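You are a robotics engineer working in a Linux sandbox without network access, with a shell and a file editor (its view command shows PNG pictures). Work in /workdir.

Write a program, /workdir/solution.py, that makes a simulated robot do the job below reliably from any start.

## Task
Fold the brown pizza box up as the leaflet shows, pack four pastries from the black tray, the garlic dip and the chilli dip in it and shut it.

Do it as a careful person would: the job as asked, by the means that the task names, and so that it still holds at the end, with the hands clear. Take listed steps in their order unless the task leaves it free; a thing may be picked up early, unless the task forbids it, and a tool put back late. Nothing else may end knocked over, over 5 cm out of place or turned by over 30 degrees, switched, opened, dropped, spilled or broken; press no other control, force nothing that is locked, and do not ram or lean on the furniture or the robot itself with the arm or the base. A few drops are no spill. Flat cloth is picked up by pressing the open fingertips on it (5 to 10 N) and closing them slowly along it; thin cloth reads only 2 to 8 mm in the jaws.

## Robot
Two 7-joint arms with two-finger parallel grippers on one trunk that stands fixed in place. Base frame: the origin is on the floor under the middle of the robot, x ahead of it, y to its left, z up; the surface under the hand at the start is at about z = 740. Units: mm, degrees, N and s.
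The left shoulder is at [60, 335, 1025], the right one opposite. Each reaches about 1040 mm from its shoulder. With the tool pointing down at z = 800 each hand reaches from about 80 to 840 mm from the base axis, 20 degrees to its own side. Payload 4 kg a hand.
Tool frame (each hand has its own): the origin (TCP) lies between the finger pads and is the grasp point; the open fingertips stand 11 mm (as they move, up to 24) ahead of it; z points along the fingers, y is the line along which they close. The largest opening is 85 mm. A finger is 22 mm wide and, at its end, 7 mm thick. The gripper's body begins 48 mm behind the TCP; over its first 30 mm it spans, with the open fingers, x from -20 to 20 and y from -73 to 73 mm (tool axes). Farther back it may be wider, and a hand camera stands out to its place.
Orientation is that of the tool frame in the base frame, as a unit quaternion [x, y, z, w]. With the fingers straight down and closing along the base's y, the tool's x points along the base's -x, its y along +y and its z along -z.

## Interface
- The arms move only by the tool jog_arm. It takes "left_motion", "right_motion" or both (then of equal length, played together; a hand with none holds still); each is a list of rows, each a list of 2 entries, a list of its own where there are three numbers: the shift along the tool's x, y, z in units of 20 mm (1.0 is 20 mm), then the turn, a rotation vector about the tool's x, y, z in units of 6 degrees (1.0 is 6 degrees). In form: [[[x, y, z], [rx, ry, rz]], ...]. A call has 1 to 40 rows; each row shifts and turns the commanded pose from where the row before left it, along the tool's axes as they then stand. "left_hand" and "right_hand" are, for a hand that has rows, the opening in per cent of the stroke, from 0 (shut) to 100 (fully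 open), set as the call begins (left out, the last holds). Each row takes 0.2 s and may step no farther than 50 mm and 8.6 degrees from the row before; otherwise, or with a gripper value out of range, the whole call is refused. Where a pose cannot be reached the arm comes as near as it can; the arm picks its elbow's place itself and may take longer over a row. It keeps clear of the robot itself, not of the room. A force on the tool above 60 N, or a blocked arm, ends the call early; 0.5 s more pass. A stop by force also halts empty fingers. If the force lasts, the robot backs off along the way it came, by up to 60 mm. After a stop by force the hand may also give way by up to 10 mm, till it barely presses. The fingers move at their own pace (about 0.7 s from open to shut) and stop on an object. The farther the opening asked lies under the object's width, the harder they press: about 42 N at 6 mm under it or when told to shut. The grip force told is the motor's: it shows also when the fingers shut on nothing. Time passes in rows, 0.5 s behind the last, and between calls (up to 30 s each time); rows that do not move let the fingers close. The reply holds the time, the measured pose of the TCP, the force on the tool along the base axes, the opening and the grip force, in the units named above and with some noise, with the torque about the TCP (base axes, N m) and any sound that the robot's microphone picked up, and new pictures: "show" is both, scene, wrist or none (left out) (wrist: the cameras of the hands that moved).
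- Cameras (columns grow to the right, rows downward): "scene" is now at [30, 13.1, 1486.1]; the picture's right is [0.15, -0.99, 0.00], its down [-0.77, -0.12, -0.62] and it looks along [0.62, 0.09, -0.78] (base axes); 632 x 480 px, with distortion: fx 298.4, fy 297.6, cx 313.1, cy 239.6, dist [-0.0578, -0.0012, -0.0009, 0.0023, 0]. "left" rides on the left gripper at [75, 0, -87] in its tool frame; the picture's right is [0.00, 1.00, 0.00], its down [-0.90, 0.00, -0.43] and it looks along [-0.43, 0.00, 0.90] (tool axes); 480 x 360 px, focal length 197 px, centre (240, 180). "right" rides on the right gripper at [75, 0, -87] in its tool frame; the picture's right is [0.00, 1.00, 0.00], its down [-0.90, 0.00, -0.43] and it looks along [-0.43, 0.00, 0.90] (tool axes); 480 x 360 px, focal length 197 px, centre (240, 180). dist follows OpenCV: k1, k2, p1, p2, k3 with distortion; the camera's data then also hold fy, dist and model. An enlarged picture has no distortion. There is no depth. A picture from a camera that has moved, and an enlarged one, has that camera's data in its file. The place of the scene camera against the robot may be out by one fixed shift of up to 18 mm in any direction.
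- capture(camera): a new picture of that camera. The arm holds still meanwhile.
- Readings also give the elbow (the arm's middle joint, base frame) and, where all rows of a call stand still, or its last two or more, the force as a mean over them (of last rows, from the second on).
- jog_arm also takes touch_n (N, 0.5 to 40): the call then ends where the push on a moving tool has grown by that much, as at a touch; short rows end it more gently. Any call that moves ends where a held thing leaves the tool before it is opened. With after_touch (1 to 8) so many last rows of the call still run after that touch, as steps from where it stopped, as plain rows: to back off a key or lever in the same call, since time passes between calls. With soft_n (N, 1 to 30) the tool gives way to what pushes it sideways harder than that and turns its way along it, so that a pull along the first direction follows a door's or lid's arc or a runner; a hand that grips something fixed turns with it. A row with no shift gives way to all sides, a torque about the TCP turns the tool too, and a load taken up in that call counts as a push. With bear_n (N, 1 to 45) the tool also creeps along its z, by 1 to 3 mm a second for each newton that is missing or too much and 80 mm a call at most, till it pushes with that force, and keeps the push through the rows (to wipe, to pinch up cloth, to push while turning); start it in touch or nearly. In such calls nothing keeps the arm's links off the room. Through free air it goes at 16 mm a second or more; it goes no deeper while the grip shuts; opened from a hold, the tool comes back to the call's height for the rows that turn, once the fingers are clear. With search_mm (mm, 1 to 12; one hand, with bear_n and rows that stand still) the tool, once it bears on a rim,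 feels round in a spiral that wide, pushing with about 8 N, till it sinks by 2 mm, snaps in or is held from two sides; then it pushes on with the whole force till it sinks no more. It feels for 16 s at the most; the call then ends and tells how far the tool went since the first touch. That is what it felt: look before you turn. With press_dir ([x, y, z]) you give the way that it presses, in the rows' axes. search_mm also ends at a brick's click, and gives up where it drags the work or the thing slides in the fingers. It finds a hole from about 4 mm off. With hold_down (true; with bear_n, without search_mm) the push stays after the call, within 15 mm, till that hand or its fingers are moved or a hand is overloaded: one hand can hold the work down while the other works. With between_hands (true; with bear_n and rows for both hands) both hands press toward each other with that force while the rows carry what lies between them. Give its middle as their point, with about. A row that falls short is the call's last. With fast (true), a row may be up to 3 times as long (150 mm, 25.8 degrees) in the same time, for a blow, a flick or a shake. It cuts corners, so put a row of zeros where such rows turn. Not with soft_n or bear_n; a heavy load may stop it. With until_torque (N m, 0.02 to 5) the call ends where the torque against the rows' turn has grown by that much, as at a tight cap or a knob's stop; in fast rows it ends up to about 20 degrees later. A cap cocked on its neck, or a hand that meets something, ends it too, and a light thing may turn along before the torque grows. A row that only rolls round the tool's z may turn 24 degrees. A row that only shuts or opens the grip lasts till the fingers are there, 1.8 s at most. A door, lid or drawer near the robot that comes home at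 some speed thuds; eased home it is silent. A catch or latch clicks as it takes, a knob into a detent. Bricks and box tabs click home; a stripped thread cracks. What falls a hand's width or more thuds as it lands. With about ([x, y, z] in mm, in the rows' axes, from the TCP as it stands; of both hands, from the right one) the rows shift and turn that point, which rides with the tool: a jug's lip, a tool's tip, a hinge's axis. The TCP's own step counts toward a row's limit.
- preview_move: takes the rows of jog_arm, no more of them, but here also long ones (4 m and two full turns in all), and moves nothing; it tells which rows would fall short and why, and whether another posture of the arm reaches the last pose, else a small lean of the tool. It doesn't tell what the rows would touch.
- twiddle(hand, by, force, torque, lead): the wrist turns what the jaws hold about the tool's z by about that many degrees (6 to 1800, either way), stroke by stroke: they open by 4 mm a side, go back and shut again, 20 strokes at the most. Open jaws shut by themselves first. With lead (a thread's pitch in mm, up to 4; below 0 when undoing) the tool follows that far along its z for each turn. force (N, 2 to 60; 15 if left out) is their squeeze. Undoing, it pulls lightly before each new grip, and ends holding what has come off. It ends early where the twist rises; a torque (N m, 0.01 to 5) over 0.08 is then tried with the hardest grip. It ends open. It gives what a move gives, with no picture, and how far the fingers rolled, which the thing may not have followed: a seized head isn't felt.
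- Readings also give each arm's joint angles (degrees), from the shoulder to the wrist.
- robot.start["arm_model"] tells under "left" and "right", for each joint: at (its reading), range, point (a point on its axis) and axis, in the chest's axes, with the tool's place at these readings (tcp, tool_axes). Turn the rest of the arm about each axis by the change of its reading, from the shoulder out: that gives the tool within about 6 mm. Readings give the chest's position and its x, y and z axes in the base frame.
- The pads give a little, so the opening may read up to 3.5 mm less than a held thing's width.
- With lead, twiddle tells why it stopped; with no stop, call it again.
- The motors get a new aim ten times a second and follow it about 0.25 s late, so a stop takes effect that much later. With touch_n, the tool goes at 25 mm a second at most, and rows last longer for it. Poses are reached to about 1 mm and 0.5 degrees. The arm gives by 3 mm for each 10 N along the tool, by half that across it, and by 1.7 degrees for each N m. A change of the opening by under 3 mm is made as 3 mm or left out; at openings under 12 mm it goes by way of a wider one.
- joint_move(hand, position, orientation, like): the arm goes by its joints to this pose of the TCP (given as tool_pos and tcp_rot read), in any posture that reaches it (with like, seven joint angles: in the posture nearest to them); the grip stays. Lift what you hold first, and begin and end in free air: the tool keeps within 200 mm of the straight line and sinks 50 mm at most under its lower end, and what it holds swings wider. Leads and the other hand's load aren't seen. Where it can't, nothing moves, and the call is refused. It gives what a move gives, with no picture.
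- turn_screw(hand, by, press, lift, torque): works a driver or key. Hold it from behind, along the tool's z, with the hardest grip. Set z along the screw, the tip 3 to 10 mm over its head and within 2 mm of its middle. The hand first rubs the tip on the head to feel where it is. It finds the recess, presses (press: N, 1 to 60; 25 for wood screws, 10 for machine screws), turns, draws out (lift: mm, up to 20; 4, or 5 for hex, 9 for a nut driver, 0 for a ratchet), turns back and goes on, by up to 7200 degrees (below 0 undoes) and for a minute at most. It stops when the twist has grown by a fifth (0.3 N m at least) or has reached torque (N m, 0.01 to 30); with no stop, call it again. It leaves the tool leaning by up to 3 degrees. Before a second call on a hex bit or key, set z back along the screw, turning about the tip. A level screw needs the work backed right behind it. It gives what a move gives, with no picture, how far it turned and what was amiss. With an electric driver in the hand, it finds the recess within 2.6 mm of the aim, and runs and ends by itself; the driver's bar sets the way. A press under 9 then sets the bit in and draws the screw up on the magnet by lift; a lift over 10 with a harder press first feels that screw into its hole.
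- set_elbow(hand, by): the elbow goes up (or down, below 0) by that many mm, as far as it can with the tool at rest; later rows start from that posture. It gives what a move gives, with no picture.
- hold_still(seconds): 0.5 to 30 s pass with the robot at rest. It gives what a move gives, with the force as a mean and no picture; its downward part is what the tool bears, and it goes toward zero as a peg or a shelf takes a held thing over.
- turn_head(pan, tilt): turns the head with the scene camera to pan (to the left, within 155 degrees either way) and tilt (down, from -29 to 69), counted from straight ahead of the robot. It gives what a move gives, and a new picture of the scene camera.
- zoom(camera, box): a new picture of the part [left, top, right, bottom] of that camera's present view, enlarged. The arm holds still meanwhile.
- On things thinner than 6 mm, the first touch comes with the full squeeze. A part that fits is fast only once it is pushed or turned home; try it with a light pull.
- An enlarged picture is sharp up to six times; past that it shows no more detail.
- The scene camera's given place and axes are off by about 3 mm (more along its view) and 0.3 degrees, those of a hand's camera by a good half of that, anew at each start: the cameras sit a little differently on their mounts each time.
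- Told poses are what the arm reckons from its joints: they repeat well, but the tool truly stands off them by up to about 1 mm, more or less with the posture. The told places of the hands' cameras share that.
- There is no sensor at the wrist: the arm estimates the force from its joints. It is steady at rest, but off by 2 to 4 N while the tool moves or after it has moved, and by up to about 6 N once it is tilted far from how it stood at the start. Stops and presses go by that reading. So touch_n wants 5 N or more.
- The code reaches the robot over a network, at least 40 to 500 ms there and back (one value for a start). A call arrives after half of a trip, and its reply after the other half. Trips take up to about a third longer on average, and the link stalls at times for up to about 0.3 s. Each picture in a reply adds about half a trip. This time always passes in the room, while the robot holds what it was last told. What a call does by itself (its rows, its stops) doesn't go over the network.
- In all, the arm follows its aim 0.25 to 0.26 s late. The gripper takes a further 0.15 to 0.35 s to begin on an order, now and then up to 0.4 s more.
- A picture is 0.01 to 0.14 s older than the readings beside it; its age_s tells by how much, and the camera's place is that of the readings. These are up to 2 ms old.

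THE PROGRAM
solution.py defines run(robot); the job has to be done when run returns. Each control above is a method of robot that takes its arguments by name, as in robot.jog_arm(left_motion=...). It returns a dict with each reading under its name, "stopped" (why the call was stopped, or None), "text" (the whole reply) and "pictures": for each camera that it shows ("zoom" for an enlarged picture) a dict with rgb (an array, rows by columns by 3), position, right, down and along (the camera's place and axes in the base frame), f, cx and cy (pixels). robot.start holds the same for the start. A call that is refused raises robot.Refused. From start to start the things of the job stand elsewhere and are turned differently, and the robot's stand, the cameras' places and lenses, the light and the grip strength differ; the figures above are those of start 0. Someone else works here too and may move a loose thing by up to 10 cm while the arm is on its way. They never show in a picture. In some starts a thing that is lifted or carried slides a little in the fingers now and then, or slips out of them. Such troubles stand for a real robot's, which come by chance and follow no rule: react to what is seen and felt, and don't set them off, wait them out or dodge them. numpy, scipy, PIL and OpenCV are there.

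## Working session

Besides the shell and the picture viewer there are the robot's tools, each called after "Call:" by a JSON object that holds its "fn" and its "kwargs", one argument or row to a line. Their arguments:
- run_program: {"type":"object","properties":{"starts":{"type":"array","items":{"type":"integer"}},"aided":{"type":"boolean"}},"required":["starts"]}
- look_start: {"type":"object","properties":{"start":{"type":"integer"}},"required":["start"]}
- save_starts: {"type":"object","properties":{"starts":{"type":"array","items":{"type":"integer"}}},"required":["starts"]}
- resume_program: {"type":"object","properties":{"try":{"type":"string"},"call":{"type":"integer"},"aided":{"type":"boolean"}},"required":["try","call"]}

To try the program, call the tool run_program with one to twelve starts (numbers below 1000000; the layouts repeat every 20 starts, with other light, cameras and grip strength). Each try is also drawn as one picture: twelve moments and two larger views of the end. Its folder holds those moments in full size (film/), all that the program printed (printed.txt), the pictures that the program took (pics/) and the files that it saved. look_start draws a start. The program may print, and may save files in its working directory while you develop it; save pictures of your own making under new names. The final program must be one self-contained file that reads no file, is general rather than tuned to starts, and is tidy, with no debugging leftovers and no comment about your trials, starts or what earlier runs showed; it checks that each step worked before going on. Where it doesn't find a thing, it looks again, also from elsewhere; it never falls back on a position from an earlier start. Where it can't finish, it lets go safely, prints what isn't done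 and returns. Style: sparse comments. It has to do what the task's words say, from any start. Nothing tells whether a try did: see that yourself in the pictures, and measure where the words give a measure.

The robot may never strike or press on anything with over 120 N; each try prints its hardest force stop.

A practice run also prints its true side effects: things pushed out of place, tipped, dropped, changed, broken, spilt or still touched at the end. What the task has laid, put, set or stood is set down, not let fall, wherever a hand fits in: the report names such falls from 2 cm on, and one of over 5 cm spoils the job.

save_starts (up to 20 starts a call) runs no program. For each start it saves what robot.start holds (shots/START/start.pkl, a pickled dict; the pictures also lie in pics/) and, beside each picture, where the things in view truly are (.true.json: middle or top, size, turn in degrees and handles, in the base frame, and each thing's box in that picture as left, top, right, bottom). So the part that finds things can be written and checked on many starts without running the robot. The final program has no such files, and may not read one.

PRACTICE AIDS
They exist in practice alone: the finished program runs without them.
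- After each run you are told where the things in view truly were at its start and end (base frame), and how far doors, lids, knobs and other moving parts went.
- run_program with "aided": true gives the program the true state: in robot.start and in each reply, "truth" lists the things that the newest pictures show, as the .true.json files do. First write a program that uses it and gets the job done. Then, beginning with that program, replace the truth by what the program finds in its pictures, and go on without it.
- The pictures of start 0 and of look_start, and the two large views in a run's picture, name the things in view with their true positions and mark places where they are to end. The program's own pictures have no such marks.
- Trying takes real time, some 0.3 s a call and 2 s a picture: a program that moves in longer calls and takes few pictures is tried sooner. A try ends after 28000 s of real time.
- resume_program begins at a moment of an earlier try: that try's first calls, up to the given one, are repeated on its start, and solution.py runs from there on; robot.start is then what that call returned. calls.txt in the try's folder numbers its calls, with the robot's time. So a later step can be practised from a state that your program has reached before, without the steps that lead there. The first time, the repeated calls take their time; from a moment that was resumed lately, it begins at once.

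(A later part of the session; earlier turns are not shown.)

```bash
cd /workdir && cat src/c_robot.py && sed -n 1,330p src/d_job.py
```

```text
def wrist_reach(hand, tool):
    return norm(tool[:3] - 309.5 * orient(*tool[3:])[:, 2] - V(60, 335 * SIDE[hand], 1025))


def easiest(hand, options, poses):
    """The first option for which all poses(option) are within the arm's reach, else the one that comes nearest."""
    return min(options, key=lambda option: max(max(268 - reach, reach - 705, 0)
                                               for reach in (wrist_reach(hand, tool) for tool in poses(option))))


class Chain:
    """An arm's kinematics."""

    def __init__(self, model, chest):
        self.axes, self.points = unit(V(*model['axis'])), V(*model['point']) + chest
        self.at, self.range = V(*model['at']), V(*model['range'])
        self.tcp, self.tool = V(*model['tcp']) + chest, V(*model['tool_axes']).T

    def forward(self, joints):
        R, t, points, axes = np.eye(3), np.zeros(3), [], []
        for axis, point, angle in zip(self.axes, self.points, joints - self.at):
            points.append(R @ point + t)
            axes.append(R @ axis)
            turn = rot(axis, angle)
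            R, t = R @ turn, t + R @ (point - turn @ point)
        tcp = R @ self.tcp + t
        return tcp, R @ self.tool, np.vstack([np.cross(axes, tcp - points).T, np.transpose(axes)])

    def solve(self, tool, joints):
        weights = V(1, 1, 1, 300, 300, 300)
        for _ in range(80):
            tcp, R, J = self.forward(joints)
            J = J * weights[:, None]
            error = np.r_[tool[:3] - tcp, Rotation.from_matrix(orient(*tool[3:]) @ R.T).as_rotvec()] * weights
            change = np.degrees(J.T @ np.linalg.solve(J @ J.T + 25 * np.eye(6), error))
            joints = np.clip(joints + change * 15 / max(15, abs(change).max()), *self.range.T)
            if abs(change).max() < .1:
                break
        return joints


class Arms:
    """Moves the hands through poses in the base frame."""

    def __init__(self, robot):
        self.robot, self.read, self.clicks = robot, dict(robot.start), 0
        self.chains = {hand: Chain(robot.start['arm_model'][hand], V(*self.read['chest position'])) for hand in HANDS}
        self.aim = {hand: V(0, 0, 0, -35 * SIDE[hand], 0, 0) for hand in HANDS}
        self.taken_at = {}
        for hand in HANDS:
            self.sync(hand)

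    def call(self, control, **arguments):
        reply = getattr(self.robot, control)(**arguments)
        self.read.update(reply)
        self.clicks += sum(line.count('click') for line in reply['text'].split('\n') if 'heard' in line)
        return reply

    def measured(self, hand):
        R = Rotation.from_quat(self.read[hand + '_tcp_rot']).as_matrix()
        lean = -unit(R[:2, 2]) * np.degrees(np.arccos(min(1, -R[2, 2])))
        azimuth, near = -heading(orient(0, *lean).T @ R[:, 0]), self.aim[hand][3]
        return np.r_[self.read[hand + '_tool_pos'], near + wrap(azimuth - near), lean]

    def sync(self, hand):
        self.aim[hand] = self.measured(hand)

    def width(self, hand):
        return self.read[hand + '_grip_width']

    def squeeze(self, hand):
        return self.read[hand + '_finger_force']

    def pressing(self, hand, tool, force):
        """The aim that makes the springy arm push with this force when the tool is held at this pose."""
        chain = self.chains[hand]
        _, R, J = chain.forward(chain.solve(tool, V(*self.read[hand + '_joint angles'])))
        give = J[:3] @ np.diag(V(.82, 1.13, 1.25, .6, 2.1, 2.6, 0) * 1e-6) @ J[:3].T + R @ np.diag([.1, .1, .29]) @ R.T
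        return shift(tool, give @ force)

    def swing(self, hand, tool):
        """Goes to the pose by the joints, with the elbow up."""
        side = SIDE[hand]
        bearing = heading(tool[:2] - V(60, 335 * side))
        like = self.chains[hand].solve(tool, V(-bearing * side, 30, 0, 85, 0, 65, (bearing - tool[3]) * side))
        self.call('joint_move', hand=hand, position=tool[:3].tolist(), like=like.tolist(),
                  orientation=Rotation.from_matrix(orient(*tool[3:])).as_quat().tolist())
        self.aim[hand] = tool

    def row(self, hand, tool):
        R, step = orient(*self.aim[hand][3:]), tool[:3] - self.aim[hand][:3]
        self.aim[hand] = tool
        return [(R.T @ step / 20).tolist(), (Rotation.from_matrix(R.T @ orient(*tool[3:])).as_rotvec(True) / 6).tolist()]

    def go(self, ways, step=46, turn=8.2, widths=None, **options):
        """Takes each hand through its poses, by at most so many mm and degrees a row."""
        hands, count = list(ways), max(map(len, ways.values()))
        marks = np.stack([[self.aim[hand], *way] + [way[-1]] * (count - len(way)) for hand, way in ways.items()], 1)
        path = []
        for a, b in zip(marks, marks[1:]):
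            change = b - a
            rows = max(norm(change[:, :3]).max() / step, (abs(change[:, 3]) + norm(change[:, 4:])).max() / turn)
            path += list(np.linspace(a, b, int(rows - 1e-6) + 2)[1:])
        options.update({hand + '_hand': width / .85 for hand, width in (widths or {}).items() if width is not None})
        while path:
            part, path = path[:40], path[40:]
            motions = {hand + '_motion': [self.row(hand, tools[i]) for tools in part] for i, hand in enumerate(hands)}
            reply = self.call('jog_arm', **motions, **options)
            short = 'out of reach' in reply['text'] or any(
                norm(self.measured(hand)[:3] - self.aim[hand][:3]) > 45 for hand in hands)
            if not reply['stopped'] and not short:
                continue
            for hand in hands:
                self.sync(hand)
            if 'left the tool' not in (reply['stopped'] or '') or any(hand in self.taken_at for hand in hands):
                raise Trouble(reply['stopped'] or 'a pose was out of reach')
            path = part + path
            now = V(*[self.aim[hand] for hand in hands])
            path = path[norm((path - now).reshape(len(path), -1)).argmin():]
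            return self.go({hand: [tools[i] for tools in path] for i, hand in enumerate(hands)}, step, turn, **options)

    def move(self, hand, *way, width=None, **options):
        self.go({hand: way}, widths={hand: width}, **options)

    def rise(self, hand, height, **options):
        self.move(hand, shift(self.aim[hand], height * Z), **options)

    def grip(self, hand, width, rows=3):
        self.move(hand, *[self.aim[hand]] * rows, width=width)

    def release(self, hand, width):
        self.taken_at.pop(hand, None)
        self.grip(hand, width)

    def wait(self, seconds):
        self.call('hold_still', seconds=seconds)

    def let_go(self):
        """Sets down what is held and draws both hands up and out."""
        for hand in sorted(HANDS, key=lambda hand: (hand in self.taken_at, -norm(self.aim[hand][4:]))):
            if hand in self.taken_at:
                level = self.taken_at.pop(hand)
                with contextlib.suppress(Trouble, self.robot.Refused):
                    self.rise(hand, min(0, level - self.aim[hand][2]), touch_n=10)
                with contextlib.suppress(Trouble, self.robot.Refused):
                    self.grip(hand, max(32, self.width(hand) + 8))
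            with contextlib.suppress(Trouble, self.robot.Refused):
                if self.aim[hand][2] < TABLE + 150:
                    self.move(hand, shift(self.aim[hand], -45 * orient(*self.aim[hand][3:])[:, 2]), step=10)
                    self.rise(hand, max(0, TABLE + 160 - self.aim[hand][2]))
            self.sync(hand)


ALL = list(PANELS)
OUTLINE = np.vstack([EDGES[name][0] for name in ALL])
# What must be clear of other things while the walls are folded, and while the lid is: card and fingers.
WALLS_ROOM = np.vstack([OUTLINE, dotted(V(-55, 202, 0), V(-25, 202, 0)), dotted(V(165, -130, 0), V(165, 130, 0))])
LID_ROOM = np.vstack([OUTLINE[OUTLINE[:, 1] < -135], dotted(V(-20, -365, 0), V(20, -365, 0)),
                      dotted(V(-105, 110, 0), V(105, 110, 0)), dotted(V(170, -270, 0), V(170, 90, 0))])
LEANS = sorted(range(-24, 25, 2), key=abs)
WIDTHS = {'pastry': 36, 'garlic dip': 44, 'chilli dip': 44}
# Kind, x, y and the hand's azimuth in the box.
SLOTS = (('pastry', -54, -32, 0), ('pastry', 50, 28, 90), ('pastry', 0, 28, 90), ('pastry', -50, 28, 90),
         ('garlic dip', 50, -44, 90), ('chilli dip', 2, -44, 0))


class Leaf:
    """A panel that a closed hand pushes round its crease from outside."""

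    def __init__(self, box, crease, out, size, height=0):
        self.box, self.crease, self.out, self.size = box, V(*crease, CARD / 2 + height), V(*out, 0), size

    def along(self, angle):
        return self.out * cos(angle) + Z * sin(angle)

    def inward(self, angle):
        return self.box.vec(*self.along(angle + 90))

    def finger(self, angle, azimuth, lean, depth=14):
        """The pose at which the fingers touch the panel at this angle, reaching `depth` past its edge."""
        R = orient(azimuth, *lean)

        def half(direction):
            return 11 * abs(R[:, 0] @ direction) + 7 * abs(R[:, 1] @ direction)
        face = max(angle, heading(-V(R[:, 2] @ self.out, R[2, 2])))
        normal = self.along(face + 90)
        edge = self.crease + self.size * self.along(angle) - CARD / 2 * self.along(angle + 90) - half(normal) * normal
        if angle < 90:
            depth = min(depth, (edge[2] - half(Z) - 3) / sin(face))
        return self.box.pose(edge - depth * self.along(face), azimuth, lean)


class Job:
    def __init__(self, robot):
        self.arms = Arms(robot)
        self.head = self.fix = self.view = self.box = self.edge = self.room = None
        self.angles, self.overfold, self.packed = {}, {}, []
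        self.last_try = False

    @property
    def hands(self):
        """The hand by the front wall and the hand by the lid."""
        return HANDS[::self.box.front]

    def angle(self, name):
        return self.angles.get(name, 0)

    def scene(self, point, half):
        size = V(1, .75) * min(310, self.head.f * half / ((point - self.head.eye) @ self.head.axes[2]))
        middle = np.clip(self.head.project(point), size, V(*self.head.rgb.shape[1::-1]) - size)
        window = np.r_[middle - size, middle + size].astype(int).tolist()
        return View(self.arms.call('zoom', camera='scene', box=window)['pictures']['zoom'], self.fix)

    def park(self):
        for hand in sorted(HANDS, key=lambda hand: -SIDE[hand] * self.arms.aim[hand][1]):
            self.arms.swing(hand, V(330, 520 * SIDE[hand], 1080, 0, 0, 0))

    def aside(self, height=130):
        """Takes both hands out of the camera's way."""
        ways = {}
        for hand, y in zip(self.hands, (210, -400 if self.angle('inner') else -250)):
            aim = self.arms.aim[hand]
            ways[hand] = [np.r_[self.box.point(0, y, height), aim[3], 0, 10 * SIDE[hand]]]
        self.arms.go(ways)

    def survey(self):
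        """Finds the blank, the table's edge and the things round it, and sets the scene camera by the hands' cameras."""
        arms, self.fix = self.arms, None
        self.park()
        self.head = View(arms.call('turn_head', pan=0, tilt=55)['pictures']['scene'])
        for half, reach, turn in ((430, 180, 45), (600, 320, 90)):
            view = self.scene(V(480, -20, TABLE), half)
            seen, score, _ = max((fit(view, Frame(480, 0, 0, front), {}, ALL, reach, turn) for front in (1, -1)),
                                 key=lambda found: found[1])
            if score > .45:
                break
        middle = seen.point(0, -70)
        seen, _, lift = fit(self.scene(middle, 320), seen, {}, ALL, 12, 3, depth=True)
        table, close = self.scene(V(520, 0, TABLE), 760), []
        for turned in (self.edge_hands(seen)):
            arms.go({hand: [V(min(middle[0], 560), middle[1] + 130 * SIDE[hand], 1050,
                              -180 * SIDE[hand] * (hand == turned), 0, 0)] for hand in HANDS}, widths=dict.fromkeys(HANDS, 85))
            for hand in HANDS:
                left = 15 if (hand == 'left') == (hand == turned) else 145
                view = View(arms.call('zoom', camera=hand, box=[left, 0, left + 320, 240])['pictures']['zoom'])
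                found = fit(view, seen, {}, ALL, 30, 1.5)[0]
                close.append(np.r_[found.centre[:2], found.yaw])
        close = np.array(close)
        if norm(close[:, :2] - close[:, :2].mean(0)).max() > 8:
            raise Trouble('the cameras disagree on where the blank lies')
        self.box = Frame(*close.mean(0), seen.front)
        turn = rot(Z, self.box.yaw - seen.yaw)
        self.fix = turn, self.box.centre - turn @ (seen.centre + lift * Z)
        table.correct(self.fix)
        self.edge = table_edge(table)
        self.room = Room(table, self.edge)

    @staticmethod
    def edge_hands(box):
        """The hand that tips the blank over the table's edge, and the hand that folds the far side."""
        return HANDS[::1 if box.centre[1] < 40 else -1]

    def locate(self, unsure=()):
        """Finds the box again, by the panels whose angles are known; tells how far it has moved."""
        names = [name for name in ALL if not any(name in family(other) for other in unsure)]
        for reach, turn in ((110, 15), (200, 45)):
            self.view = self.scene(self.box.point(0, -70), reach + 200)
            near = fit(self.view, self.box, self.angles, names, 16, 3)
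            far = fit(self.view, self.box, self.angles, names, reach, turn)
            box, score, _ = far if far[1] > 1.2 * near[1] else near
            if score > .2:
                moved, self.box = norm(box.centre - self.box.centre) + 2 * abs(box.yaw - self.box.yaw), box
                return moved
        raise Trouble('the box was not found')

    def measure(self, names, ranges):
        self.angles = gauge(self.view, self.box, self.angles, ranges, names)

    def measure_side(self, side):
        ears, low = family(side)[1:], gauge(self.view, self.box, self.angles, {side: np.arange(0, 46, 2.)}, family(side))
        high = gauge(self.view, self.box, self.angles, {side: np.arange(56, 116.)}, [side])
        for ear in ears:
            high = gauge(self.view, self.box, high, {ear: np.arange(-60, 120, 3.)}, [ear])
        self.angles = max(low, high, key=lambda angles: match(self.view, self.box, angles, family(side)))

    def demand(self, name, wanted, needed):
        """Checks a crease; one that sprang back too far is folded further the next time."""
        angle = self.angle(name)
        if angle < (needed if self.last_try else wanted):
            if angle > needed - 20:
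                self.overfold[name] = min(14, self.overfold.get(name, 0) + (wanted + 3 - angle) / .6)
            raise Trouble(f'the {name} stands at {angle:.0f} degrees')

    def above(self, hand, make, height, width, unsure=()):
        """Hovers over the pose make(box) until the box is seen to lie still, and gives that pose."""
        for _ in range(3):
            self.arms.move(hand, shift(make(self.box), height * Z), width=width)
            if self.locate(unsure) < 8:
                return make(self.box)
        raise Trouble('the box keeps moving')

    def hold(self, hand, box, spot, azimuth, lean, force=28, width=85):
        """Presses the card on the table with open fingers."""
        tool = box.pose((*spot, CARD), azimuth, lean, (0, 0, tips(width)))
        self.arms.move(hand, shift(tool, 90 * Z), width=width)
        self.arms.move(hand, shift(tool, 8 * Z))
        self.arms.move(hand, self.arms.pressing(hand, tool, -force * Z), step=5)
        return tool

    def unhold(self, hand, tool, height=100):
        self.arms.move(hand, *[shift(tool, z * Z) for z in (0, 5, 20, height)])

    def pinch(self, hand, make, opening, least, most):
        tool = self.above(hand, make, 70, opening)
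        self.arms.move(hand, tool, step=25)
        self.arms.grip(hand, 0, 4)
        self.arms.taken_at[hand] = tool[2]
        if not least < self.arms.width(hand) < most:
            raise Trouble('the wall is not between the fingers')

    def push_over(self, hand, leaf, azimuth, lean, start, end, forces, seconds, back):
        """Folds a panel well past where it is to stay, lets the crease set and eases off."""
        arms = self.arms
        arms.move(hand, *[arms.pressing(hand, leaf.finger(angle, azimuth, lean),
                                        np.interp(angle, (start, 130, max(end, 131)), forces) * leaf.inward(angle))
                          for angle in np.linspace(start, end, 16)], step=10)
        arms.wait(seconds)
        way = [leaf.finger(angle, azimuth, lean) for angle in np.linspace(end - 10, back, 7)]
        arms.move(hand, *way, shift(way[-1], 20 * Z), shift(way[-1], 80 * Z), step=30)

    def bend(self, hand, name, leaf, azimuth, lean, end, forces, seconds, back):
        """Comes down outside a panel that already stands up a little, and folds it."""
        start = max(20, self.angle(name) - 15)
        outside = shift(leaf.finger(start, azimuth, lean), 12 * leaf.box.vec(*leaf.out))
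        self.arms.move(hand, shift(outside, 75 * Z), outside, width=0)
        self.push_over(hand, leaf, azimuth, lean, start, end + self.overfold.get(name, 0), forces, seconds, back)

    def free_place(self, start, outline, xs, yaw=0):
        """The frame with the most room for this outline that the box can slide to."""
        def worth(frame):
            between = start.moved(*(frame.centre - start.centre)[:2] / 2, (frame.yaw - start.yaw) / 2)
            return (min(20, self.room.clearance(frame.place(outline))) - .03 * abs(frame.centre[1] - start.centre[1])
                    + .5 * min(5, self.room.clearance(between.place(outline))) - .04 * abs(frame.centre[0] - 480))
        return max((Frame(x, start.centre[1] + y, yaw, start.front) for x in xs for y in span(130, 4)), key=worth)

    def work_place(self, outline):
        return self.free_place(self.box, outline, self.edge + 152 + np.arange(0, 160, 6))

    def slide_to_edge(self):
        """Drags the flat blank until its near side overhangs the table."""
        arms, (hand, other), x = self.arms, self.edge_hands(self.box), max(self.edge + 38, 267)

        def spot(frame):
            return frame.pose((25, -50, CARD), 0, at=(0, 0, tips(85)))
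        arms.go({hand: [shift(spot(self.box), 80 * Z)],
                 other: [np.r_[self.box.centre + V(30, 330 * SIDE[other], 170), 180 * SIDE[hand], 0, 0]]})
        for _ in range(7):
            tool, way = self.above(hand, spot, 25, 85), [self.box]
            for share in (.35, .7, 1):
                way.append(self.free_place(way[-1], OUTLINE, [x + (1 - share) * (self.box.centre[0] - x)],
                                           (1 - share) * self.box.yaw))
            off = way[-1].centre - self.box.centre
            if abs(off[0]) < 6 and abs(off[1]) < 14 and abs(self.box.yaw) < 2:
                return arms.rise(hand, 60)
            way = [tool + 1.12 * (spot(frame) - tool) for frame in way[1:]]
            arms.move(hand, shift(tool, 6 * Z), shift(tool, 2 * Z), arms.pressing(hand, tool, -9 * Z), step=6)
            arms.move(hand, *[arms.pressing(hand, mark, -9 * Z + 3 * unit(off)) for mark in way], step=9, turn=2.5)
            arms.move(hand, shift(way[-1], 3 * Z), shift(way[-1], 25 * Z), step=8)
            self.box = self.box.moved(*(.9 * off[:2]), -.9 * self.box.yaw)
        raise Trouble("the blank does not slide to the table's edge")

    def far_side(self):
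        arms, flat = self.arms, self.angle('far side') < 12
        if flat:
            self.slide_to_edge()
        holder, folder = self.edge_hands(self.box)

        def side():
            return Leaf(self.box.facing(SIDE[holder]), (101.5, -30), (1, 0), 51)
        lean = easiest(folder, [(26, -k) for k in range(14, 40, 2)], lambda lean: [shift(side().finger(35, 180, lean), 30 * X)])
        if flat:
            # Pressing the overhang lifts the far side, so that a finger fits under it.
            nail = side().box.pose((self.edge - self.box.centre[0] - 45, 20, CARD), 0, (15, 12), (11, 0, tips(0)))
            under = side().finger(35, 180, lean, 22)
            arms.go({holder: [shift(nail, 70 * Z), shift(nail, 6 * Z)], folder: [shift(under, V(22, 0, 90))]},
                    widths=dict.fromkeys(HANDS, 0))
            arms.move(holder, shift(nail, -11 * Z), step=2.5)
            arms.move(folder, shift(under, 22 * X))
            arms.move(folder, under, step=6)
            arms.move(holder, shift(nail, 8 * Z), step=3)
            held = side().box.pose((35, 0, CARD), -180, (-6, 0), (0, 0, tips(85)))
            arms.rise(holder, 70)
            arms.move(holder, shift(held, 90 * Z), shift(held, 34 * Z), width=85)
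            arms.go({holder: [arms.pressing(holder, held, -30 * Z)],
                     folder: [arms.pressing(folder, side().finger(35, 180, lean, 18), 7 * side().inward(50))]}, step=4)
            self.locate(['far side'])
            self.push_over(folder, side(), 180, lean, 40, 154, (6, 6, 24), 8, 75)
        else:
            held = self.hold(holder, side().box, (35, 0), -180, (-6, 0), 30)
            self.bend(folder, 'far side', side(), 180, lean, 154, (3, 6, 24), 8, 75)
        self.unhold(holder, held)
        self.aside()
        self.locate(['far side'])
        self.measure_side('far side')
        self.demand('far side', 85, 76)

    def lift_near_side(self):
        """Carries the blank back onto the table by its far side, and tilts it while the near side is held flat."""
        arms, (front, back) = self.arms, self.hands

        def jaws(box, tilt=0, lean=0, height=0):
            corner = V(-101.5 + 203 * cos(tilt), 40, 203 * sin(tilt) + height)
            return box.pose(corner + 22 * V(sin(lean), 0, cos(lean)), 90, (lean, 18))
        goal = self.work_place(WALLS_ROOM)
        arms.go({front: [shift(jaws(self.box), 90 * Z)], back: [goal.pose((-60, -200, 140), 180, (0, -10))]},
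                widths={front: 50, back: 85})
        self.pinch(front, lambda box: shift(jaws(box), 2 * X), 50, 1, 8)
        arms.move(front, jaws(self.box, height=2), jaws(goal, height=2), jaws(goal), step=12, turn=3)
        self.box = goal
        self.locate()
        box, slip = self.box, jaws(goal) - jaws(self.box)
        held = self.hold(back, box, (-122, -35), 180, (0, -2), 25)
        arc = [jaws(box, tilt, -.35 * tilt) + slip for tilt in np.linspace(0, 46, 9)]
        arms.move(front, *arc[1:], step=14)
        arms.wait(6)
        arms.move(back, shift(held, 0 * Z), shift(held, 5 * Z), shift(held, 60 * Z), shift(held, box.vec(-10, -40, 110)))
        arms.move(front, *arc[-2::-1], step=14)
        arms.release(front, 50)
        arms.rise(front, 80)
        self.angles['near side'] = 24

    def near_side(self):
        if self.angle('near side') < 14:
            self.lift_near_side()
        holder, folder = HANDS[::1 if self.box.centre[1] > 0 else -1]

        def side():
            return Leaf(self.box.facing(SIDE[holder]), (-101.5, -45), (-1, 0), 51)
        lean = easiest(folder, [(-12, -k) for k in (15, 10, 5)], lambda lean: [shift(side().finger(20, 0, lean), -12 * X)])
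        self.arms.go({holder: [side().box.pose((15, 25, 110), 0, (3, 2))], folder: [shift(side().finger(20, 0, lean), 100 * Z)]})
        self.locate(['near side'])
        held = self.hold(holder, side().box, (15, 25), 0, (3, 2))
        self.bend(folder, 'near side', side(), 0, lean, 152, (1, 5, 24), 8, 75)
        self.unhold(holder, held)
        self.aside()
        self.locate(['near side'])
        self.measure_side('near side')
        self.demand('near side', 85, 76)

    def fold_ear(self, hand, name, sx, sy, end):
        def finger(angle, lean=0):
            along, ahead = V(-sx * sin(angle), sy * cos(angle), 0), V(-sx * cos(angle), -sy * sin(angle), 0)
            half = 11 * abs(ahead[0]) + 8 * abs(ahead[1])
            return self.box.pose(V(104 * sx, 79 * sy, 22) + 35 * along - (half + CARD / 2) * ahead, 0, (lean, 3 * sy))
        start, end = min(self.angle(name), 70) - 32, end + self.overfold.get(name, 0)
        lean = easiest(hand, LEANS, lambda lean: [finger(start, lean), finger(0, lean), shift(finger(start, lean), 55 * Z)])
        self.arms.move(hand, shift(finger(start, lean), 55 * Z), finger(start, lean), width=0)
        self.arms.move(hand, *[finger(angle, lean) for angle in np.linspace(start + 12, end, 15)], step=12)
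        self.arms.wait(4)
        way = [finger(angle, lean) for angle in np.linspace(end - 15, 50, 6)]
        self.arms.move(hand, *way, shift(way[-1], 20 * Z), shift(way[-1], 55 * Z), step=30)

    def ears(self):
        # The front ears stay short of square, so that the front wall guides them in.
        ends = (('front', 1, 124, 58), ('back', -1, 150, 70))
        for (end, sy, reach, wanted), (folder, holder) in zip(ends, (self.hands, self.hands[::-1])):
            todo = [(f'{where} {end} ear', sx) for where, sx in (('far', 1), ('near', -1))
                    if self.angle(f'{where} {end} ear') < wanted]
            if todo:
                self.arms.go({folder: [self.box.pose((40, 130 * sy, 100), 0, (0, 8 * sy))],
                              holder: [self.box.pose((0, -140 * sy, 100), 90, (0, -8 * sy))]}, widths={folder: 0, holder: 85})
                self.locate()
                held = self.hold(holder, self.box, (0, -140 * sy), 90, (0, -8 * sy), 20)
                for name, sx in todo:
                    self.fold_ear(folder, name, sx, sy, reach)
                    self.angles[name] = .57 * reach
                self.unhold(holder, held)
        self.aside()
        self.locate([name for name in ALL if 'ear' in name.split()])
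        for side in ('far side', 'near side'):
            self.measure_side(side)
```

```bash
cd /workdir && sed -n 331,700p src/d_job.py && cat dev/wrap.py dev/dry.py
```

```text
        for (end, _, _, wanted), where in itertools.product(ends, ('far', 'near')):
            self.demand(f'{where} {end} ear', wanted, 45)

    def front_wall(self):
        """Raises the front wall and rolls its rim and inner wall over the ears."""
        arms, (front, back) = self.arms, self.hands

        def chain():
            return Leaf(self.box, (-40, 81.5), (0, 1), 107)

        def wall(box):
            return box.pose((-102, 10, 24), -90, (0, -12))

        def jaws(y, z, lean=0):
            return self.box.pose((0, y, z), 0, (0, lean), (0, 22.5, tips(38)))
        arms.go({front: [shift(chain().finger(13, -90, (0, 48), 22), self.box.vec(0, 25, 100))],
                 back: [shift(wall(self.box), 90 * Z)]}, widths={front: 0, back: 55})
        self.pinch(back, wall, 55, 1, 8)
        under = chain().finger(13, -90, (0, 48), 22)
        arms.move(back, shift(wall(self.box), self.box.vec(6, 0, 56)), step=12)
        arms.move(front, shift(under, self.box.vec(0, 22, 100)), shift(under, self.box.vec(0, 22, 12)))
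        arms.move(front, shift(under, self.box.vec(0, 4, 7)), under, step=8)
        arms.move(back, shift(wall(self.box), self.box.vec(2, 0, 12)), step=8)
        arms.release(back, 45)
        arms.rise(back, 70)
        held = self.hold(back, self.box, (0, -30), -90, (0, -13), 30)
        self.locate(['front'])
        arms.move(front, *[arms.pressing(front, chain().finger(angle, np.interp(angle, (30, 80), (-90, 0)),
                                                               (0, np.interp(angle, (15, 88), (48, 12)))), 3 * chain().inward(angle))
                           for angle in np.linspace(15, 88, 10)], step=12)
        arms.move(front, jaws(108, 95, 8))
        arms.grip(front, 38)
        arms.move(front, jaws(88, 95, 8), step=8)
        roll = ((70, 93, 6, -5, -2), (54, 83, 3, -4, -4), (45, 68, 0, -1, -6), (43, 54, 0, 0, -8), (43, 38, 0, 3, -7),
                (43, 14, 0, 5, -4), (43, 8, 0, 5, -2))
        arms.move(front, *[arms.pressing(front, jaws(y, z, lean), self.box.vec(0, fy, fz)) for y, z, lean, fy, fz in roll], step=5)
        self.unhold(back, held)
        arms.clicks = 0
        for _ in range(5):
            arms.grip(front, 0, 6)
            width = arms.width(front)
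            if width < 14:
                break
            arms.grip(front, width + 4)
        arms.grip(front, 45)
        arms.rise(front, 80, step=25)
        if not 5 < width < 14:
            raise Trouble('the inner wall does not close')
        self.angles.update({'front': 90, 'rim': 88, 'inner': 92, 'far side': 90, 'near side': 90,
                            'far front ear': 90, 'near front ear': 90})

    def lock_front(self):
        """Presses the rim until the inner wall's tabs click into the floor."""
        arms, (front, back) = self.arms, self.hands
        arms.go({front: [self.box.pose((-50, 90, 100), 0)], back: [self.box.pose((0, -240, 130), 0, (0, -4))]}, widths={front: 0})
        self.locate(['rim'])
        for x in (-50, 50):
            tool = self.box.pose((x, 78, 53), 0)
            arms.move(front, shift(tool, 25 * Z), shift(tool, 5 * Z))
            arms.move(front, arms.pressing(front, tool, -22 * Z), step=3)
            arms.move(front, shift(tool, 25 * Z), step=10)
        arms.rise(front, 30)
        if not arms.clicks and not self.last_try:
            raise Trouble('the tabs have not clicked')

    def take_front(self, lean=0):
        """Pinches the front wall and, if the lid needs room, moves the box. Gives the grip's pose for any tilt of the box."""
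        arms, hand = self.arms, self.hands[0]
        self.pinch(hand, lambda box: box.pose((0, 78, 16), 0, (lean, 0)), 40, 5, 14)
        goal = self.work_place(LID_ROOM)
        if norm(goal.centre - self.box.centre) + 3 * abs(self.box.yaw) > 18:
            arms.move(hand, *[box.pose((0, 78, z), 0, (lean, 0)) for box, z in ((self.box, 17), (goal, 17), (goal, 16))], step=12, turn=3)
            self.box = goal
            self.locate()
        box, start = self.box, arms.aim[hand]

        def jaws(roll=0, pitch=0):
            edge = V(102.8 * np.sign(roll), 0, 0)
            point = edge + rot(Y, roll) @ (V(0, 78, 16) - edge)
            point = V(0, 83, 0) + rot(X, -pitch) @ (point - V(0, 83, 0))
            return start + box.pose(point, 0, (lean + roll, pitch)) - box.pose((0, 78, 16), 0, (lean, 0))
        return jaws

    def lift_wing(self, name, sx):
        """Rolls the box onto a wing that is held flat, so that the wing stays up a little."""
        arms, (front, back), azimuth = self.arms, self.hands, 90 + 90 * sx
        lean = easiest(front, [k - 18 * sx for k in LEANS[:11]], lambda lean: [
            self.box.pose((0, 78, 16), 0, (lean, 0)), self.box.pose((36 * sx, 78, 80), 0, (lean + 42 * sx, 0))])
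        arms.go({front: [self.box.pose((0, 78, 100), 0, (lean, 0))], back: [self.box.pose((60 * sx, -300, 130), azimuth)]},
                widths={front: 40, back: 45})
        jaws = self.take_front(lean)
        lean = easiest(back, LEANS, lambda lean: [self.box.pose((119 * sx, -228, 0), azimuth, (lean, -2))])
        held = self.hold(back, self.box, (119 * sx, -228), azimuth, (lean, -2), 22, 45)
        arc = [jaws(roll * sx) for roll in np.linspace(0, 42, 7)]
        arms.move(front, *arc[1:], step=12, turn=5)
        arms.wait(5)
        arms.move(back, held, shift(held, 5 * Z), shift(held, 50 * Z), shift(held, 120 * Z))
        arms.move(front, *arc[-2::-1], step=12, turn=5)
        arms.release(front, 40)
        arms.rise(front, 80)
        self.angles[name] = 21

    def wing(self, name, sx):
        if self.angle(name) < 12:
            self.lift_wing(name, sx)
        holder, folder = self.hands[::sx]
        spot, y = ((0, -170), -245) if sx > 0 else ((10, -272), -202)

        def wing():
            return Leaf(self.box, (97 * sx, y), (sx, 0), 42)
        azimuth, lean = 90 + 90 * sx, (12 * sx, -20 * sx)
        self.arms.go({holder: [self.box.pose((*spot, 110), 90, (0, 10 * sx))], folder: [shift(wing().finger(20, azimuth, lean), 90 * Z)]},
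                     widths={holder: 85, folder: 0})
        self.locate([name])
        held = self.hold(holder, self.box, spot, 90, (0, 10 * sx), 32)
        self.bend(folder, name, wing(), azimuth, lean, 158, (1, 8, 9), 8, 60)
        self.unhold(holder, held)
        self.aside()
        self.locate([name])
        self.measure([name], {name: np.arange(0, 112.)})
        self.demand(name, 88, 78)

    def flap(self):
        """Creases the lid's flap short of square: pressing on the front wall, it keeps the lid shut."""
        arms, (front, back), lean, flat = self.arms, self.hands, (0, -42), self.angle('flap') < 14

        def flap():
            return Leaf(self.box, (0, -286), (0, -1), 42)
        if flat:
            arms.go({front: [self.box.pose((0, 78, 100), 0)], back: [self.box.pose((0, -350, 110), 90, lean)]}, widths={front: 40, back: 0})
            jaws = self.take_front()
            under = flap().finger(32, 90, lean, 20)
            arms.move(front, jaws(pitch=7), step=5, turn=2)
            arms.move(back, shift(under, self.box.vec(0, -22, 60)), shift(under, self.box.vec(0, -22, 3)))
            arms.move(back, under, step=8)
            arms.move(front, jaws(pitch=3), step=5, turn=2)
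            arms.release(front, 40)
            arms.rise(front, 90)
        held = self.hold(front, self.box, (0, -190), 90, (0, 10), 34)
        self.locate(['flap'])
        if flat:
            self.push_over(back, flap(), 90, lean, 35, 102, (7, 9, 10), 1, 40)
        else:
            self.bend(back, 'flap', flap(), 90, lean, 102, (7, 9, 10), 1, 40)
        self.unhold(front, held)
        self.aside()
        self.locate(['flap'])
        self.measure(['flap'], {'flap': np.arange(0, 112.)})
        self.demand('flap', 46, 35)

    def back_wall(self):
        """Raises the back wall with the lid."""
        arms, (front, back), lean = self.arms, self.hands, (0, -42)
        arms.go({front: [self.box.pose((0, 78, 100), 0)], back: [self.box.pose((0, -340, 120), 90, lean)]},
                widths={front: 40, back: 0})
        jaws, box = self.take_front(), self.box
        chain, lid = Leaf(box, (0, -81.5), (0, -1), 204), Leaf(box, (0, -81.5), (0, -1), 153, 51)
        under = chain.finger(8, 90, lean, 22)
        arms.move(front, jaws(pitch=8), step=5, turn=2)
        arms.move(back, shift(under, box.vec(0, -25, 3)))
        arms.move(back, under, step=8)
        arms.move(front, arms.pressing(front, jaws(), -5 * Z), step=5, turn=2)
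        way = [chain.finger(angle, np.interp(angle, (30, 80), (90, 0)), (0, np.interp(angle, (10, 90), (-42, -35))), 20)
               for angle in np.linspace(10, 90, 14)]
        way += [lid.finger(angle, 0, (0, -35), 25) for angle in np.linspace(96, 114, 4)]
        arms.move(back, *way, step=16)
        arms.wait(4)
        arms.move(back, *way[:4:-1], shift(way[5], box.vec(0, -40, 60)), step=25)
        arms.release(front, 40)
        arms.rise(front, 70)
        self.angles.update({'back': 45, 'lid': 8})
        self.aside(150)
        self.locate(['back'])
        self.measure(family('back'), {'back': np.arange(0, 80, 1.5), 'lid': np.arange(0, 20, 4)})
        self.demand('back', 25, 15)

    def outside(self, kind, view, xs, ys):
        """The things of this kind in the picture that are not packed yet."""
        return [thing for thing in find(kind, view, xs, ys) if thing[0] > self.edge
                and all(norm(thing[:2] - self.box.point(*slot[1:3])[:2]) > 20 for slot in self.packed)]

    def seek(self, kind):
        """Looks for the next thing on its usual side, then on the other, then with the arms out of the way."""
        usual = 1 if kind == 'pastry' else -1
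        for look, side in enumerate((usual, -usual, usual, -usual)):
            if look == 2:
                self.park()
            middle = V(self.edge + 250, 340 * side, TABLE)
            things = self.outside(kind, self.scene(middle, 370), middle[0] + span(270, 1.5), middle[1] + span(370, 1.5))
            if things:
                return min(things, key=lambda thing: norm(thing[:2] - self.box.centre[:2]))
        raise Trouble(f'no {kind} was found')

    def wrist_view(self, hand):
        return View(self.arms.read['pictures'][hand])

    def take(self, hand, kind, thing, azimuth):
        """Grips a thing lightly, and gives where it lay and the pose of the grip."""
        arms, width = self.arms, WIDTHS[kind]

        def jaws(lean):
            turn = wrap(thing[2] - azimuth, 180) if kind == 'pastry' else 0
            turn -= 180 * SIDE[hand] * ((azimuth + turn) * SIDE[hand] > 125)
            towards = unit(V(60, 335 * SIDE[hand]) - thing[:2])
            return pose((*thing[:2], TABLE + 8 + 30 * sin(abs(lean))), azimuth + turn, lean * towards, (0, 0, tips(width)))
        for _ in range(3):
            tool = jaws(easiest(hand, LEANS, lambda lean: [jaws(lean), shift(jaws(lean), 50 * Z)]))
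            self.travel(hand, shift(tool, 48 * Z), width=width + 18, show='wrist')
            seen = self.outside(kind, self.wrist_view(hand), thing[0] + span(130, 1.), thing[1] + span(130, 1.))
            if not seen:
                raise Trouble(f'the {kind} is not where it was seen')
            before, thing = thing, min(seen, key=lambda other: norm(other[:2] - thing[:2]))
            if norm(thing[:2] - before[:2]) < 12:
                break
        tool = jaws(easiest(hand, LEANS, lambda lean: [jaws(lean), shift(jaws(lean), 50 * Z)]))
        arms.move(hand, shift(tool, 32 * Z), tool, step=10)
        for under in (3, 6, 9):
            arms.grip(hand, width - under, 2)
            if arms.squeeze(hand) > 2:
                arms.taken_at[hand] = tool[2]
                return thing, tool
        raise Trouble(f'the {kind} is not between the fingers')

    def travel(self, hand, tool, **options):
        """Goes to a pose over the box's walls, and over its raised lid where that is in the way."""
        lid = np.vstack([PANELS[name][2] @ R.T + t for name, (R, t) in folded(self.angles).items() if name in family('lid')])
        start = self.arms.aim[hand]
        marks = np.linspace(start, tool, 13)
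        places = self.box.local(marks[:, :3])
        by_lid = (abs(places[:, 0]) < 210) & (places[:, 1] < -60) & (places[:, 1] > lid[:, 1].min() - 110)
        by_walls = (abs(places[:, :2]) < (190, 170)).all(1)
        floor = TABLE + np.where(by_lid, lid[:, 2].max() + 42, np.where(by_walls, 92, 0))
        floor = np.max([floor, np.r_[floor[1:], 0], np.r_[0, floor[:-1]]], 0)
        marks[:, 2] = np.maximum(marks[:, 2], floor)
        self.arms.move(hand, *marks, tool, **options)

    def pack(self, slot):
        kind, x, y, azimuth = slot
        arms, thing = self.arms, self.seek(kind)
        hand = HANDS[int(thing[1] < self.box.centre[1] - 80 * self.box.front)]
        other = HANDS[hand == 'left']
        if abs(arms.aim[other][1] - self.box.centre[1]) < 200:
            self.travel(other, np.r_[self.box.centre + V(0, 400 * SIDE[other], 150), arms.aim[other][3], 0, 0])
        thing, tool = self.take(hand, kind, thing, self.box.yaw + self.box.front * azimuth)

        def over_slot(box):
            target = box.yaw + box.front * azimuth
            turn = target - tool[3] + (wrap(tool[3] - thing[2], 180) if kind == 'pastry' else 0)
            offset = rot(Z, turn) @ (tool[:3] - V(*thing[:2], TABLE + 1))
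            return np.r_[box.point(x, y) + offset, tool[3] + turn, rot(Z, turn)[:2, :2] @ tool[4:]]
        arms.rise(hand, 36, step=12)
        self.travel(hand, shift(over_slot(self.box), 66 * Z), step=35)
        place = self.above(hand, over_slot, 66, None, ['back'])
        if arms.squeeze(hand) < .7:
            raise Trouble(f'the {kind} has slipped out')
        arms.move(hand, shift(place, 55 * Z), shift(place, 10 * Z), shift(place, 3 * Z), place, step=14)
        arms.release(hand, WIDTHS[kind] + 7)
        arms.move(hand, shift(place, 25 * Z), shift(place, 70 * Z), step=20, show='wrist')
        spot = self.box.point(x, y)
        if not any(norm(seen[:2] - spot[:2]) < 16
                   for seen in find(kind, self.wrist_view(hand), spot[0] + span(70, 1.), spot[1] + span(70, 1.))):
            raise Trouble(f'the {kind} is not in its place in the box')
        self.packed.append(slot)

    def shut(self):
        """One hand closes the lid and backs the box; the other stops the box in front, then tucks the flap in."""
        arms, (front, back) = self.arms, self.hands

        def jaws(y, z, lean):
            return self.box.pose((0, y, z), 0, (0, -lean), (0, -42.5, tips(85)))

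        def pushing(angle):
            radius, off = np.interp(angle, (0, 30, 63), (75, 70, 60)), np.interp(angle, (0, 42), (6, 1.3))
            return jaws(-81.5 + radius * sin(angle) - off * cos(angle), 52.3 + radius * cos(angle) + off * sin(angle), 48)

        def embracing(angle):
            lean = 90 - angle + np.degrees(np.arcsin((1.3 + 34.3 * sin(angle) - 2 * cos(angle)) / 85))
            return jaws(-83.5 + 85 * cos(lean), 18 + 85 * sin(lean), lean)

        def nail(y, z, lean=18):
            return self.box.pose((0, y, z), 90, (0, lean), (-11, 0, tips(0)))
        self.travel(back, np.r_[self.box.point(0, -400, 160), self.box.yaw, 0, 0], width=85)
        self.travel(front, nail(109, 115, 30), width=0)
        arms.move(back, shift(pushing(0), self.box.vec(0, -230, 20)))
        self.locate(['back'])
        arms.move(front, nail(109, 115, 30), nail(99, 35, 30))
        arms.move(front, nail(84, 35, 30), step=6)
        arms.move(back, shift(pushing(0), self.box.vec(0, -140, 0)))
        arms.move(back, *[pushing(angle) for angle in np.linspace(0, 56, 8)], embracing(63), embracing(67), step=12)
        arms.move(front, nail(112, 45, 30), nail(118, 105, 25), step=12)
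        arms.move(front, nail(95, 105), nail(75, 92), nail(58, 84), step=6)
        arms.go({front: [nail(59, 73), nail(61, 62)], back: [embracing(74), embracing(82)]}, step=4, turn=2)
        arms.move(back, embracing(86), step=4, turn=2)
        arms.move(front, nail(85, 66), step=5)
        arms.move(front, nail(120, 130))
        arms.move(back, embracing(90), arms.pressing(back, embracing(90), -10 * Z), step=3, turn=2)
        arms.move(back, shift(embracing(90), self.box.vec(0, -6, 6)), shift(embracing(90), self.box.vec(0, -20, 30)), step=5)
        arms.rise(back, 80)
        self.angles.update({'back': 90, 'lid': 90, 'flap': 88, 'far back ear': 90, 'near back ear': 90})
        self.aside(160)
        self.locate(['lid'])
        self.measure(family('lid'), {'lid': np.arange(10, 100.)})
        self.demand('lid', 86, 86)

    def steps(self):
        return [('find the blank', self.survey), ('fold the far side', self.far_side), ('fold the near side', self.near_side),
                ('fold the ears', self.ears), ('fold the front wall', self.front_wall), ('lock the tabs', self.lock_front),
                ('fold the near wing', lambda: self.wing('near wing', -1)), ('fold the far wing', lambda: self.wing('far wing', 1)),
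                ('fold the flap', self.flap), ('raise the back wall', self.back_wall),
                *[(f'pack a {slot[0]}', lambda slot=slot: self.pack(slot)) for slot in SLOTS], ('shut the lid', self.shut)]

    def attempt(self, step, tries=3):
        """Does a step, again if need be; gives what went wrong in the end, or None."""
        for number in range(tries):
            self.last_try = number == tries - 1
            try:
                return step()
            except (Trouble, self.arms.robot.Refused) as trouble:
                problem = str(trouble)
                self.arms.let_go()
        return problem


def run(robot):
    job = Job(robot)
    steps = job.steps()
    for done, (name, step) in enumerate(steps):
        problem = job.attempt(step)
        if problem:
            print(f"Could not {name}: {problem}. Not done: {'; '.join(name for name, _ in steps[done:])}.")
            return
    print('The box is folded, packed and shut.')


import pickle, traceback, os
np.set_printoptions(precision=1, suppress=True, linewidth=200)
NM = dict(Rs='near side', Ls='far side', Rfe='near front ear', Lfe='far front ear', Rbe='near back ear', Lbe='far back ear', fw='front', wt='rim', iw='inner', bw='back', lid='lid', flap='flap', Rw='near wing', Lw='far wing')
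TN = dict(Rs='right side', Ls='left side', Rfe='right front ear', Lfe='left front ear', Rbe='right back ear', Lbe='left back ear', fw='front wall', wt='wall top', iw='inner wall', bw='back wall', lid='lid', flap='lid flap', Rw='right lid wing', Lw='left lid wing')
N = [0]; LOGF = open('log.txt', 'w')
def log(*a): print(*a, file=LOGF, flush=True)
def where(): return '>'.join(f'{f.name}:{f.lineno}' for f in traceback.extract_stack() if f.name in Job.__dict__ and f.name not in ('attempt', 'steps'))
_call = Arms.call
def call(self, control, **kw):
    r = _call(self, control, **kw); N[0] += 1
    extra = ' | '.join(l for l in r['text'].split('\n') if l.strip() and not l.startswith(('t:', 'left_', 'right_', 'chest', 'head', 'left joints allow', 'right joints allow')))[:240]
    hs = [h for h in HANDS if h + '_motion' in kw]
    log(f"#{N[0]} t={self.read['t']:.0f} {control} {where()}", *[f"{h[0]} p={self.aim[h]} lag={(self.measured(h) - self.aim[h])[:3]} F={V(*self.read[h + '_force'])} w={self.width(h)} g={self.squeeze(h)}" for h in hs], '>> ' + extra if extra and control != 'zoom' else '')
    return r
Arms.call = call
def truth(job):
    T = {t['name'].replace('brown pizza box', '').strip(): t for t in job.arms.read.get('truth') or []}
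    if '' not in T: return ''
    b = T['']; flip = (lambda k: {'R': 'L', 'L': 'R'}.get(k[0], k[0]) + k[1:]) if job.box.front < 0 else (lambda k: k)
    return f"err={(job.box.centre - b['centre'])[:2]},{wrap(job.box.yaw - b['yaw'], 180):.1f} tilt={b['tilt']} " + ' '.join(f"{k}={T[TN[flip(k)]]['now']:.0f}" for k in NM if TN[flip(k)] in T and abs(T[TN[flip(k)]]['now']) > 2)
_locate = Job.locate
def locate(self, unsure=()):
    m = _locate(self, unsure)
    log(f"   LOC {self.box.centre[:2]},{self.box.yaw:.1f} moved={m:.0f} score={match(self.view, self.box, self.angles, ALL):.2f}", truth(self)); return m
Job.locate = locate
def attempt(self, step, tries=3):
    def logged():
        try: step()
        except (Trouble, self.arms.robot.Refused) as e:
            tb = [f'{f.name}:{f.lineno}' for f in traceback.extract_tb(e.__traceback__)][1:]
            print(f'TROUBLE #{N[0]}', str(e)[:150], tb[:3]); log('TROUBLE', e, tb); raise
        finally:
            if self.box: log('   EST', ' '.join(f'{k}={self.angles[v]:.0f}' for k, v in NM.items() if v in self.angles), 'clicks', self.arms.clicks, 'edge', self.edge)
    return _attempt(self, logged, TRIES)
_attempt = Job.attempt; Job.attempt = attempt
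KEEP = ('head', 'fix', 'box', 'edge', 'room', 'angles', 'overfold', 'packed')
def freeze(v): return (type(v).__name__, v.__dict__) if isinstance(v, (View, Frame, Room)) else (None, v)
def thaw(k, v):
    if not k: return v
    o = object.__new__(globals()[k]); o.__dict__.update(v); return o
def run(robot):
    first = 0
    if RESUME:
        robot.start['arm_model'] = pickle.load(open(RESUME, 'rb'))['model']
        if 'left_tool_pos' not in robot.start: robot.start.update(robot.hold_still(seconds=.5))
    job = Job(robot)
    if RESUME:
        S = pickle.load(open(RESUME, 'rb')); first = S['step']; N[0] = S['n']; job.arms.aim = S['aim']; job.arms.clicks = S['clicks']
        for k in KEEP: setattr(job, k, thaw(*S[k]))
    for i, (name, step) in enumerate(job.steps()):
        if i < first: continue
        if i >= UNTIL: return
        pickle.dump(dict({k: freeze(getattr(job, k)) for k in KEEP}, step=i, n=N[0], aim=job.arms.aim, clicks=job.arms.clicks, model=robot.start['arm_model']), open(f'state{i}.pkl', 'wb'))
        log(f'=== {i} {name} from call {N[0]}')
        problem = job.attempt(step)
        if problem: print('FAILED', name, problem); return
    print('DONE', job.arms.read['t'])
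import pickle,glob,json,sys,traceback,collections
exec(''.join(open(f'/workdir/src/{n}.py').read() for n in('a_geom','b_vision','c_robot','d_job')))
np.set_printoptions(precision=0,suppress=True)
def hand_points(P, w):
    R = orient(*P[3:]); a = tips(w); S = []
    for g in (-1, 1):
        S += [(0, g * (w / 2 + 4), a - d, 10) for d in (8, 22, 36)] + [(0, g * (w / 4 + 18), -28, 16), (0, g * (46 + w / 8), -62, 19), (0, g * 25, -62, 20)]
    S += [(0, 0, -z, 42) for z in (100, 130)] + [(0, 0, -z, 47) for z in (165, 200, 240, 280, 310)] + [(75, 0, -90, 18), (55, -25, -165, 26), (55, 25, -165, 26)]
    S = np.array(S, float)
    return P[:3] + S[:, :3] @ R.T, S[:, 3]
src=''.join(open(f'/workdir/src/{n}.py').read() for n in('a_geom','b_vision','c_robot','d_job')).split('\n')
def where(): 
    f=[f for f in traceback.extract_stack() if f.name in Job.__dict__ and f.name not in('attempt','steps')]
    return '>'.join(f'{x.name}:{x.lineno}' for x in f)
W=collections.defaultdict(dict)
def note(kind,value,limit,s):
    if value<limit: k=(kind,where()); W[k][s]=min(W[k].get(s,1e9),round(value))
class Refused(Exception): pass
for s in map(int,sys.argv[1:] or range(20)):
    d=pickle.load(open(f'/workdir/shots/{s}/start.pkl','rb')); c=dict(d['pictures']['scene']); j=json.load(open(glob.glob(f'/workdir/shots/{s}/**/*scene.json',recursive=True)[0]))
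    K=V((c['f'],0,c['cx']),(0,j.get('fy',c['f']),c['cy']),(0,0,1)); K2=K.copy(); K2[1,1]=c['f']; c['rgb']=cv2.undistort(c['rgb'],K,V(*j['dist']),None,K2); v=View(c)
    T={}
    for f in glob.glob(f'/workdir/shots/{s}/**/*.true.json',recursive=True):
        e=json.load(open(f)); e=e if isinstance(e,list) else e.get('things',e)
        for t in e: T[t['name']+str(t.get('centre')) if t['name']=='pastry' else t['name']]=t
    b=T['brown pizza box']; fr=1 if abs(b['yaw'])>90 else -1; B=Frame(*b['centre'][:2],wrap(b['yaw']+180*(fr>0)),fr)
    seen=fit(v,B,{},ALL,25,2)[0]; v.correct((np.eye(3),B.centre-seen.centre))
    goods=[(t['name'],V(*t['centre'][:2],t['yaw']*(t['name']=='pastry'))) for t in T.values() if t['name'] in WIDTHS]
    class R: start=d; Refused=Refused
    job=Job(R); A=job.arms; job.box=B; job.edge=table_edge(v)
    edge=job.edge; P=np.stack(np.meshgrid(np.arange(edge-192,edge+600,2.5),span(650,2.5),indexing='ij'),-1); m=np.zeros(P.shape[:2],np.uint8)
    ps=V(*[g[1] for g in goods if g[0]=='pastry']); ds=V(*[g[1] for g in goods if g[0]!='pastry'])
    for pts,size in((ps,(150,65)),(ds,(100,55))):
        u=unit(np.linalg.svd(pts[:,:2]-pts[:,:2].mean(0))[2][0]); q=P-pts[:,:2].mean(0); m|=((abs(q@u)<size[0])&(abs(q@V(-u[1],u[0]))<size[1]))
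    foot=edge+375; m|=(P[...,0]>foot)&(abs(P[...,1]-B.centre[1]+40)<260)
    room=object.__new__(Room); room.corner=P[0,0]; room.free=(cv2.distanceTransform(1-m,cv2.DIST_L2,5)-cv2.distanceTransform(m,cv2.DIST_L2,5))*2.5; job.room=room
    wd=dict.fromkeys(HANDS,85.); TT=[0]
    def swing(h,t): A.aim[h]=t
    A.swing=swing; A.sync=lambda h:None; A.measured=lambda h:A.aim[h]; A.pressing=lambda h,t,f:t; A.squeeze=lambda h:3; A.width=lambda h:(3 if wd[h]<1 and not job.angle('inner') and 'front_wall' not in where() or 'pinch' in where() and not job.angle('inner') else 9.5 if wd[h]<1 else wd[h])
    rows=collections.defaultdict(list)
    def row(h,t): A.aim[h]=t; rows[h].append(t); return 0
    A.row=row
    def call(control,**kw):
        TT[0]+=kw.get('seconds',.8); A.clicks=2
        for h in HANDS:
            if h+'_hand' in kw: wd[h]=kw[h+'_hand']*.85
        n=max([len(r) for r in rows.values()]+[0]); TT[0]+=.2*n
        for i in range(n):
            Ps={h:rows[h][i] if rows[h] else A.aim[h] for h in HANDS}; pts={h:hand_points(Ps[h],wd[h]) for h in HANDS}
            (p,r),(q,t)=pts.values(); note('hands',(norm(p[:,None]-q)-r[:,None]-t).min(),8,s)
            for h in HANDS:
                if not rows[h]: continue
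                p,r=pts[h]; w=wrist_reach(h,Ps[h]); note('far '+h,718-w,0,s); note('close '+h,w-255,0,s)
                note('az '+h,min(135-Ps[h][3]*SIDE[h],205+Ps[h][3]*SIDE[h]),0,s)
                note('robot',(p[:,0]-r-134)[p[:,2]-r<900].min(initial=99),5,s)
                k=(p[:,2]-r<TABLE+223)&(abs(p[:,1]-B.centre[1]+40)<260+r); note('leaflet',((foot+(p[:,2]-TABLE)*.6-p[:,0])*.857-r)[k].min(initial=99),8,s)
                low=p[:,2]-r<TABLE+12
                if low.any() and 'pack' not in where(): note('tray',min(room.clearance(x[None])-y for x,y in zip(p[low],r[low])),0,s)
                if 'pack' not in where(): note('goods',min((np.maximum(norm(p[:,:2]-g[1][:2])-30,p[:,2]-TABLE-29)-r).min() for g in goods) if not job.packed else 99,3,s)
        rows.clear(); return dict(text='',stopped=None)
    A.call=call
    job.locate=lambda unsure=():(note('room',room.clearance(job.box.place(OUTLINE[OUTLINE[:,1]<(85 if job.angle('inner') else 999)])),0,s) if not job.angle('back') else 0) or 0
    def ms(side): job.angles[side]=90; job.angles.update({e:(85 if 'ears' in where() else -25) for e in family(side)[1:]})
    job.measure_side=ms; job.demand=lambda *a:None; job.measure=lambda names,r:job.angles.update({n:{'flap':57,'back':45,'lid':8}.get(n,90) for n in r})
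    def gauge(view,box,angles,ranges,names): return {**angles,**{n:57 if n=='flap' else 90 for n in ranges}}
    left=list(goods); cur=[0]
    def seek(kind):
        i=min((i for i,g in enumerate(left) if g[0]==kind),key=lambda i:norm(left[i][1][:2]-job.box.centre[:2])); cur[0]=left.pop(i)[1]; return cur[0]
    job.seek=seek; job.outside=lambda *a:[cur[0]]; job.wrist_view=lambda h:None
    def find(kind,view,xs,ys): return [V(xs.mean(),ys.mean(),0)]
    for h in HANDS: A.aim[h]=V(min(B.centre[0],560),B.centre[1]-70+130*SIDE[h],1050,-180*SIDE[h]*(h==job.edge_hands(B)[1]),0,0)
    out=[]
    for name,step in job.steps()[1:]:
        t0=TT[0]; step(); out.append(f'{TT[0]-t0:.0f}'+(f'{job.box.centre[:2]}' if 'side' in name or 'flap' in name else ''))
    print(s,'edge',edge,' '.join(out),'total',round(TT[0]))
for (kind,w),v in sorted(W.items()): print(kind,w,'n',len(v),sorted(v.items(),key=lambda x:x[1])[:3])
```

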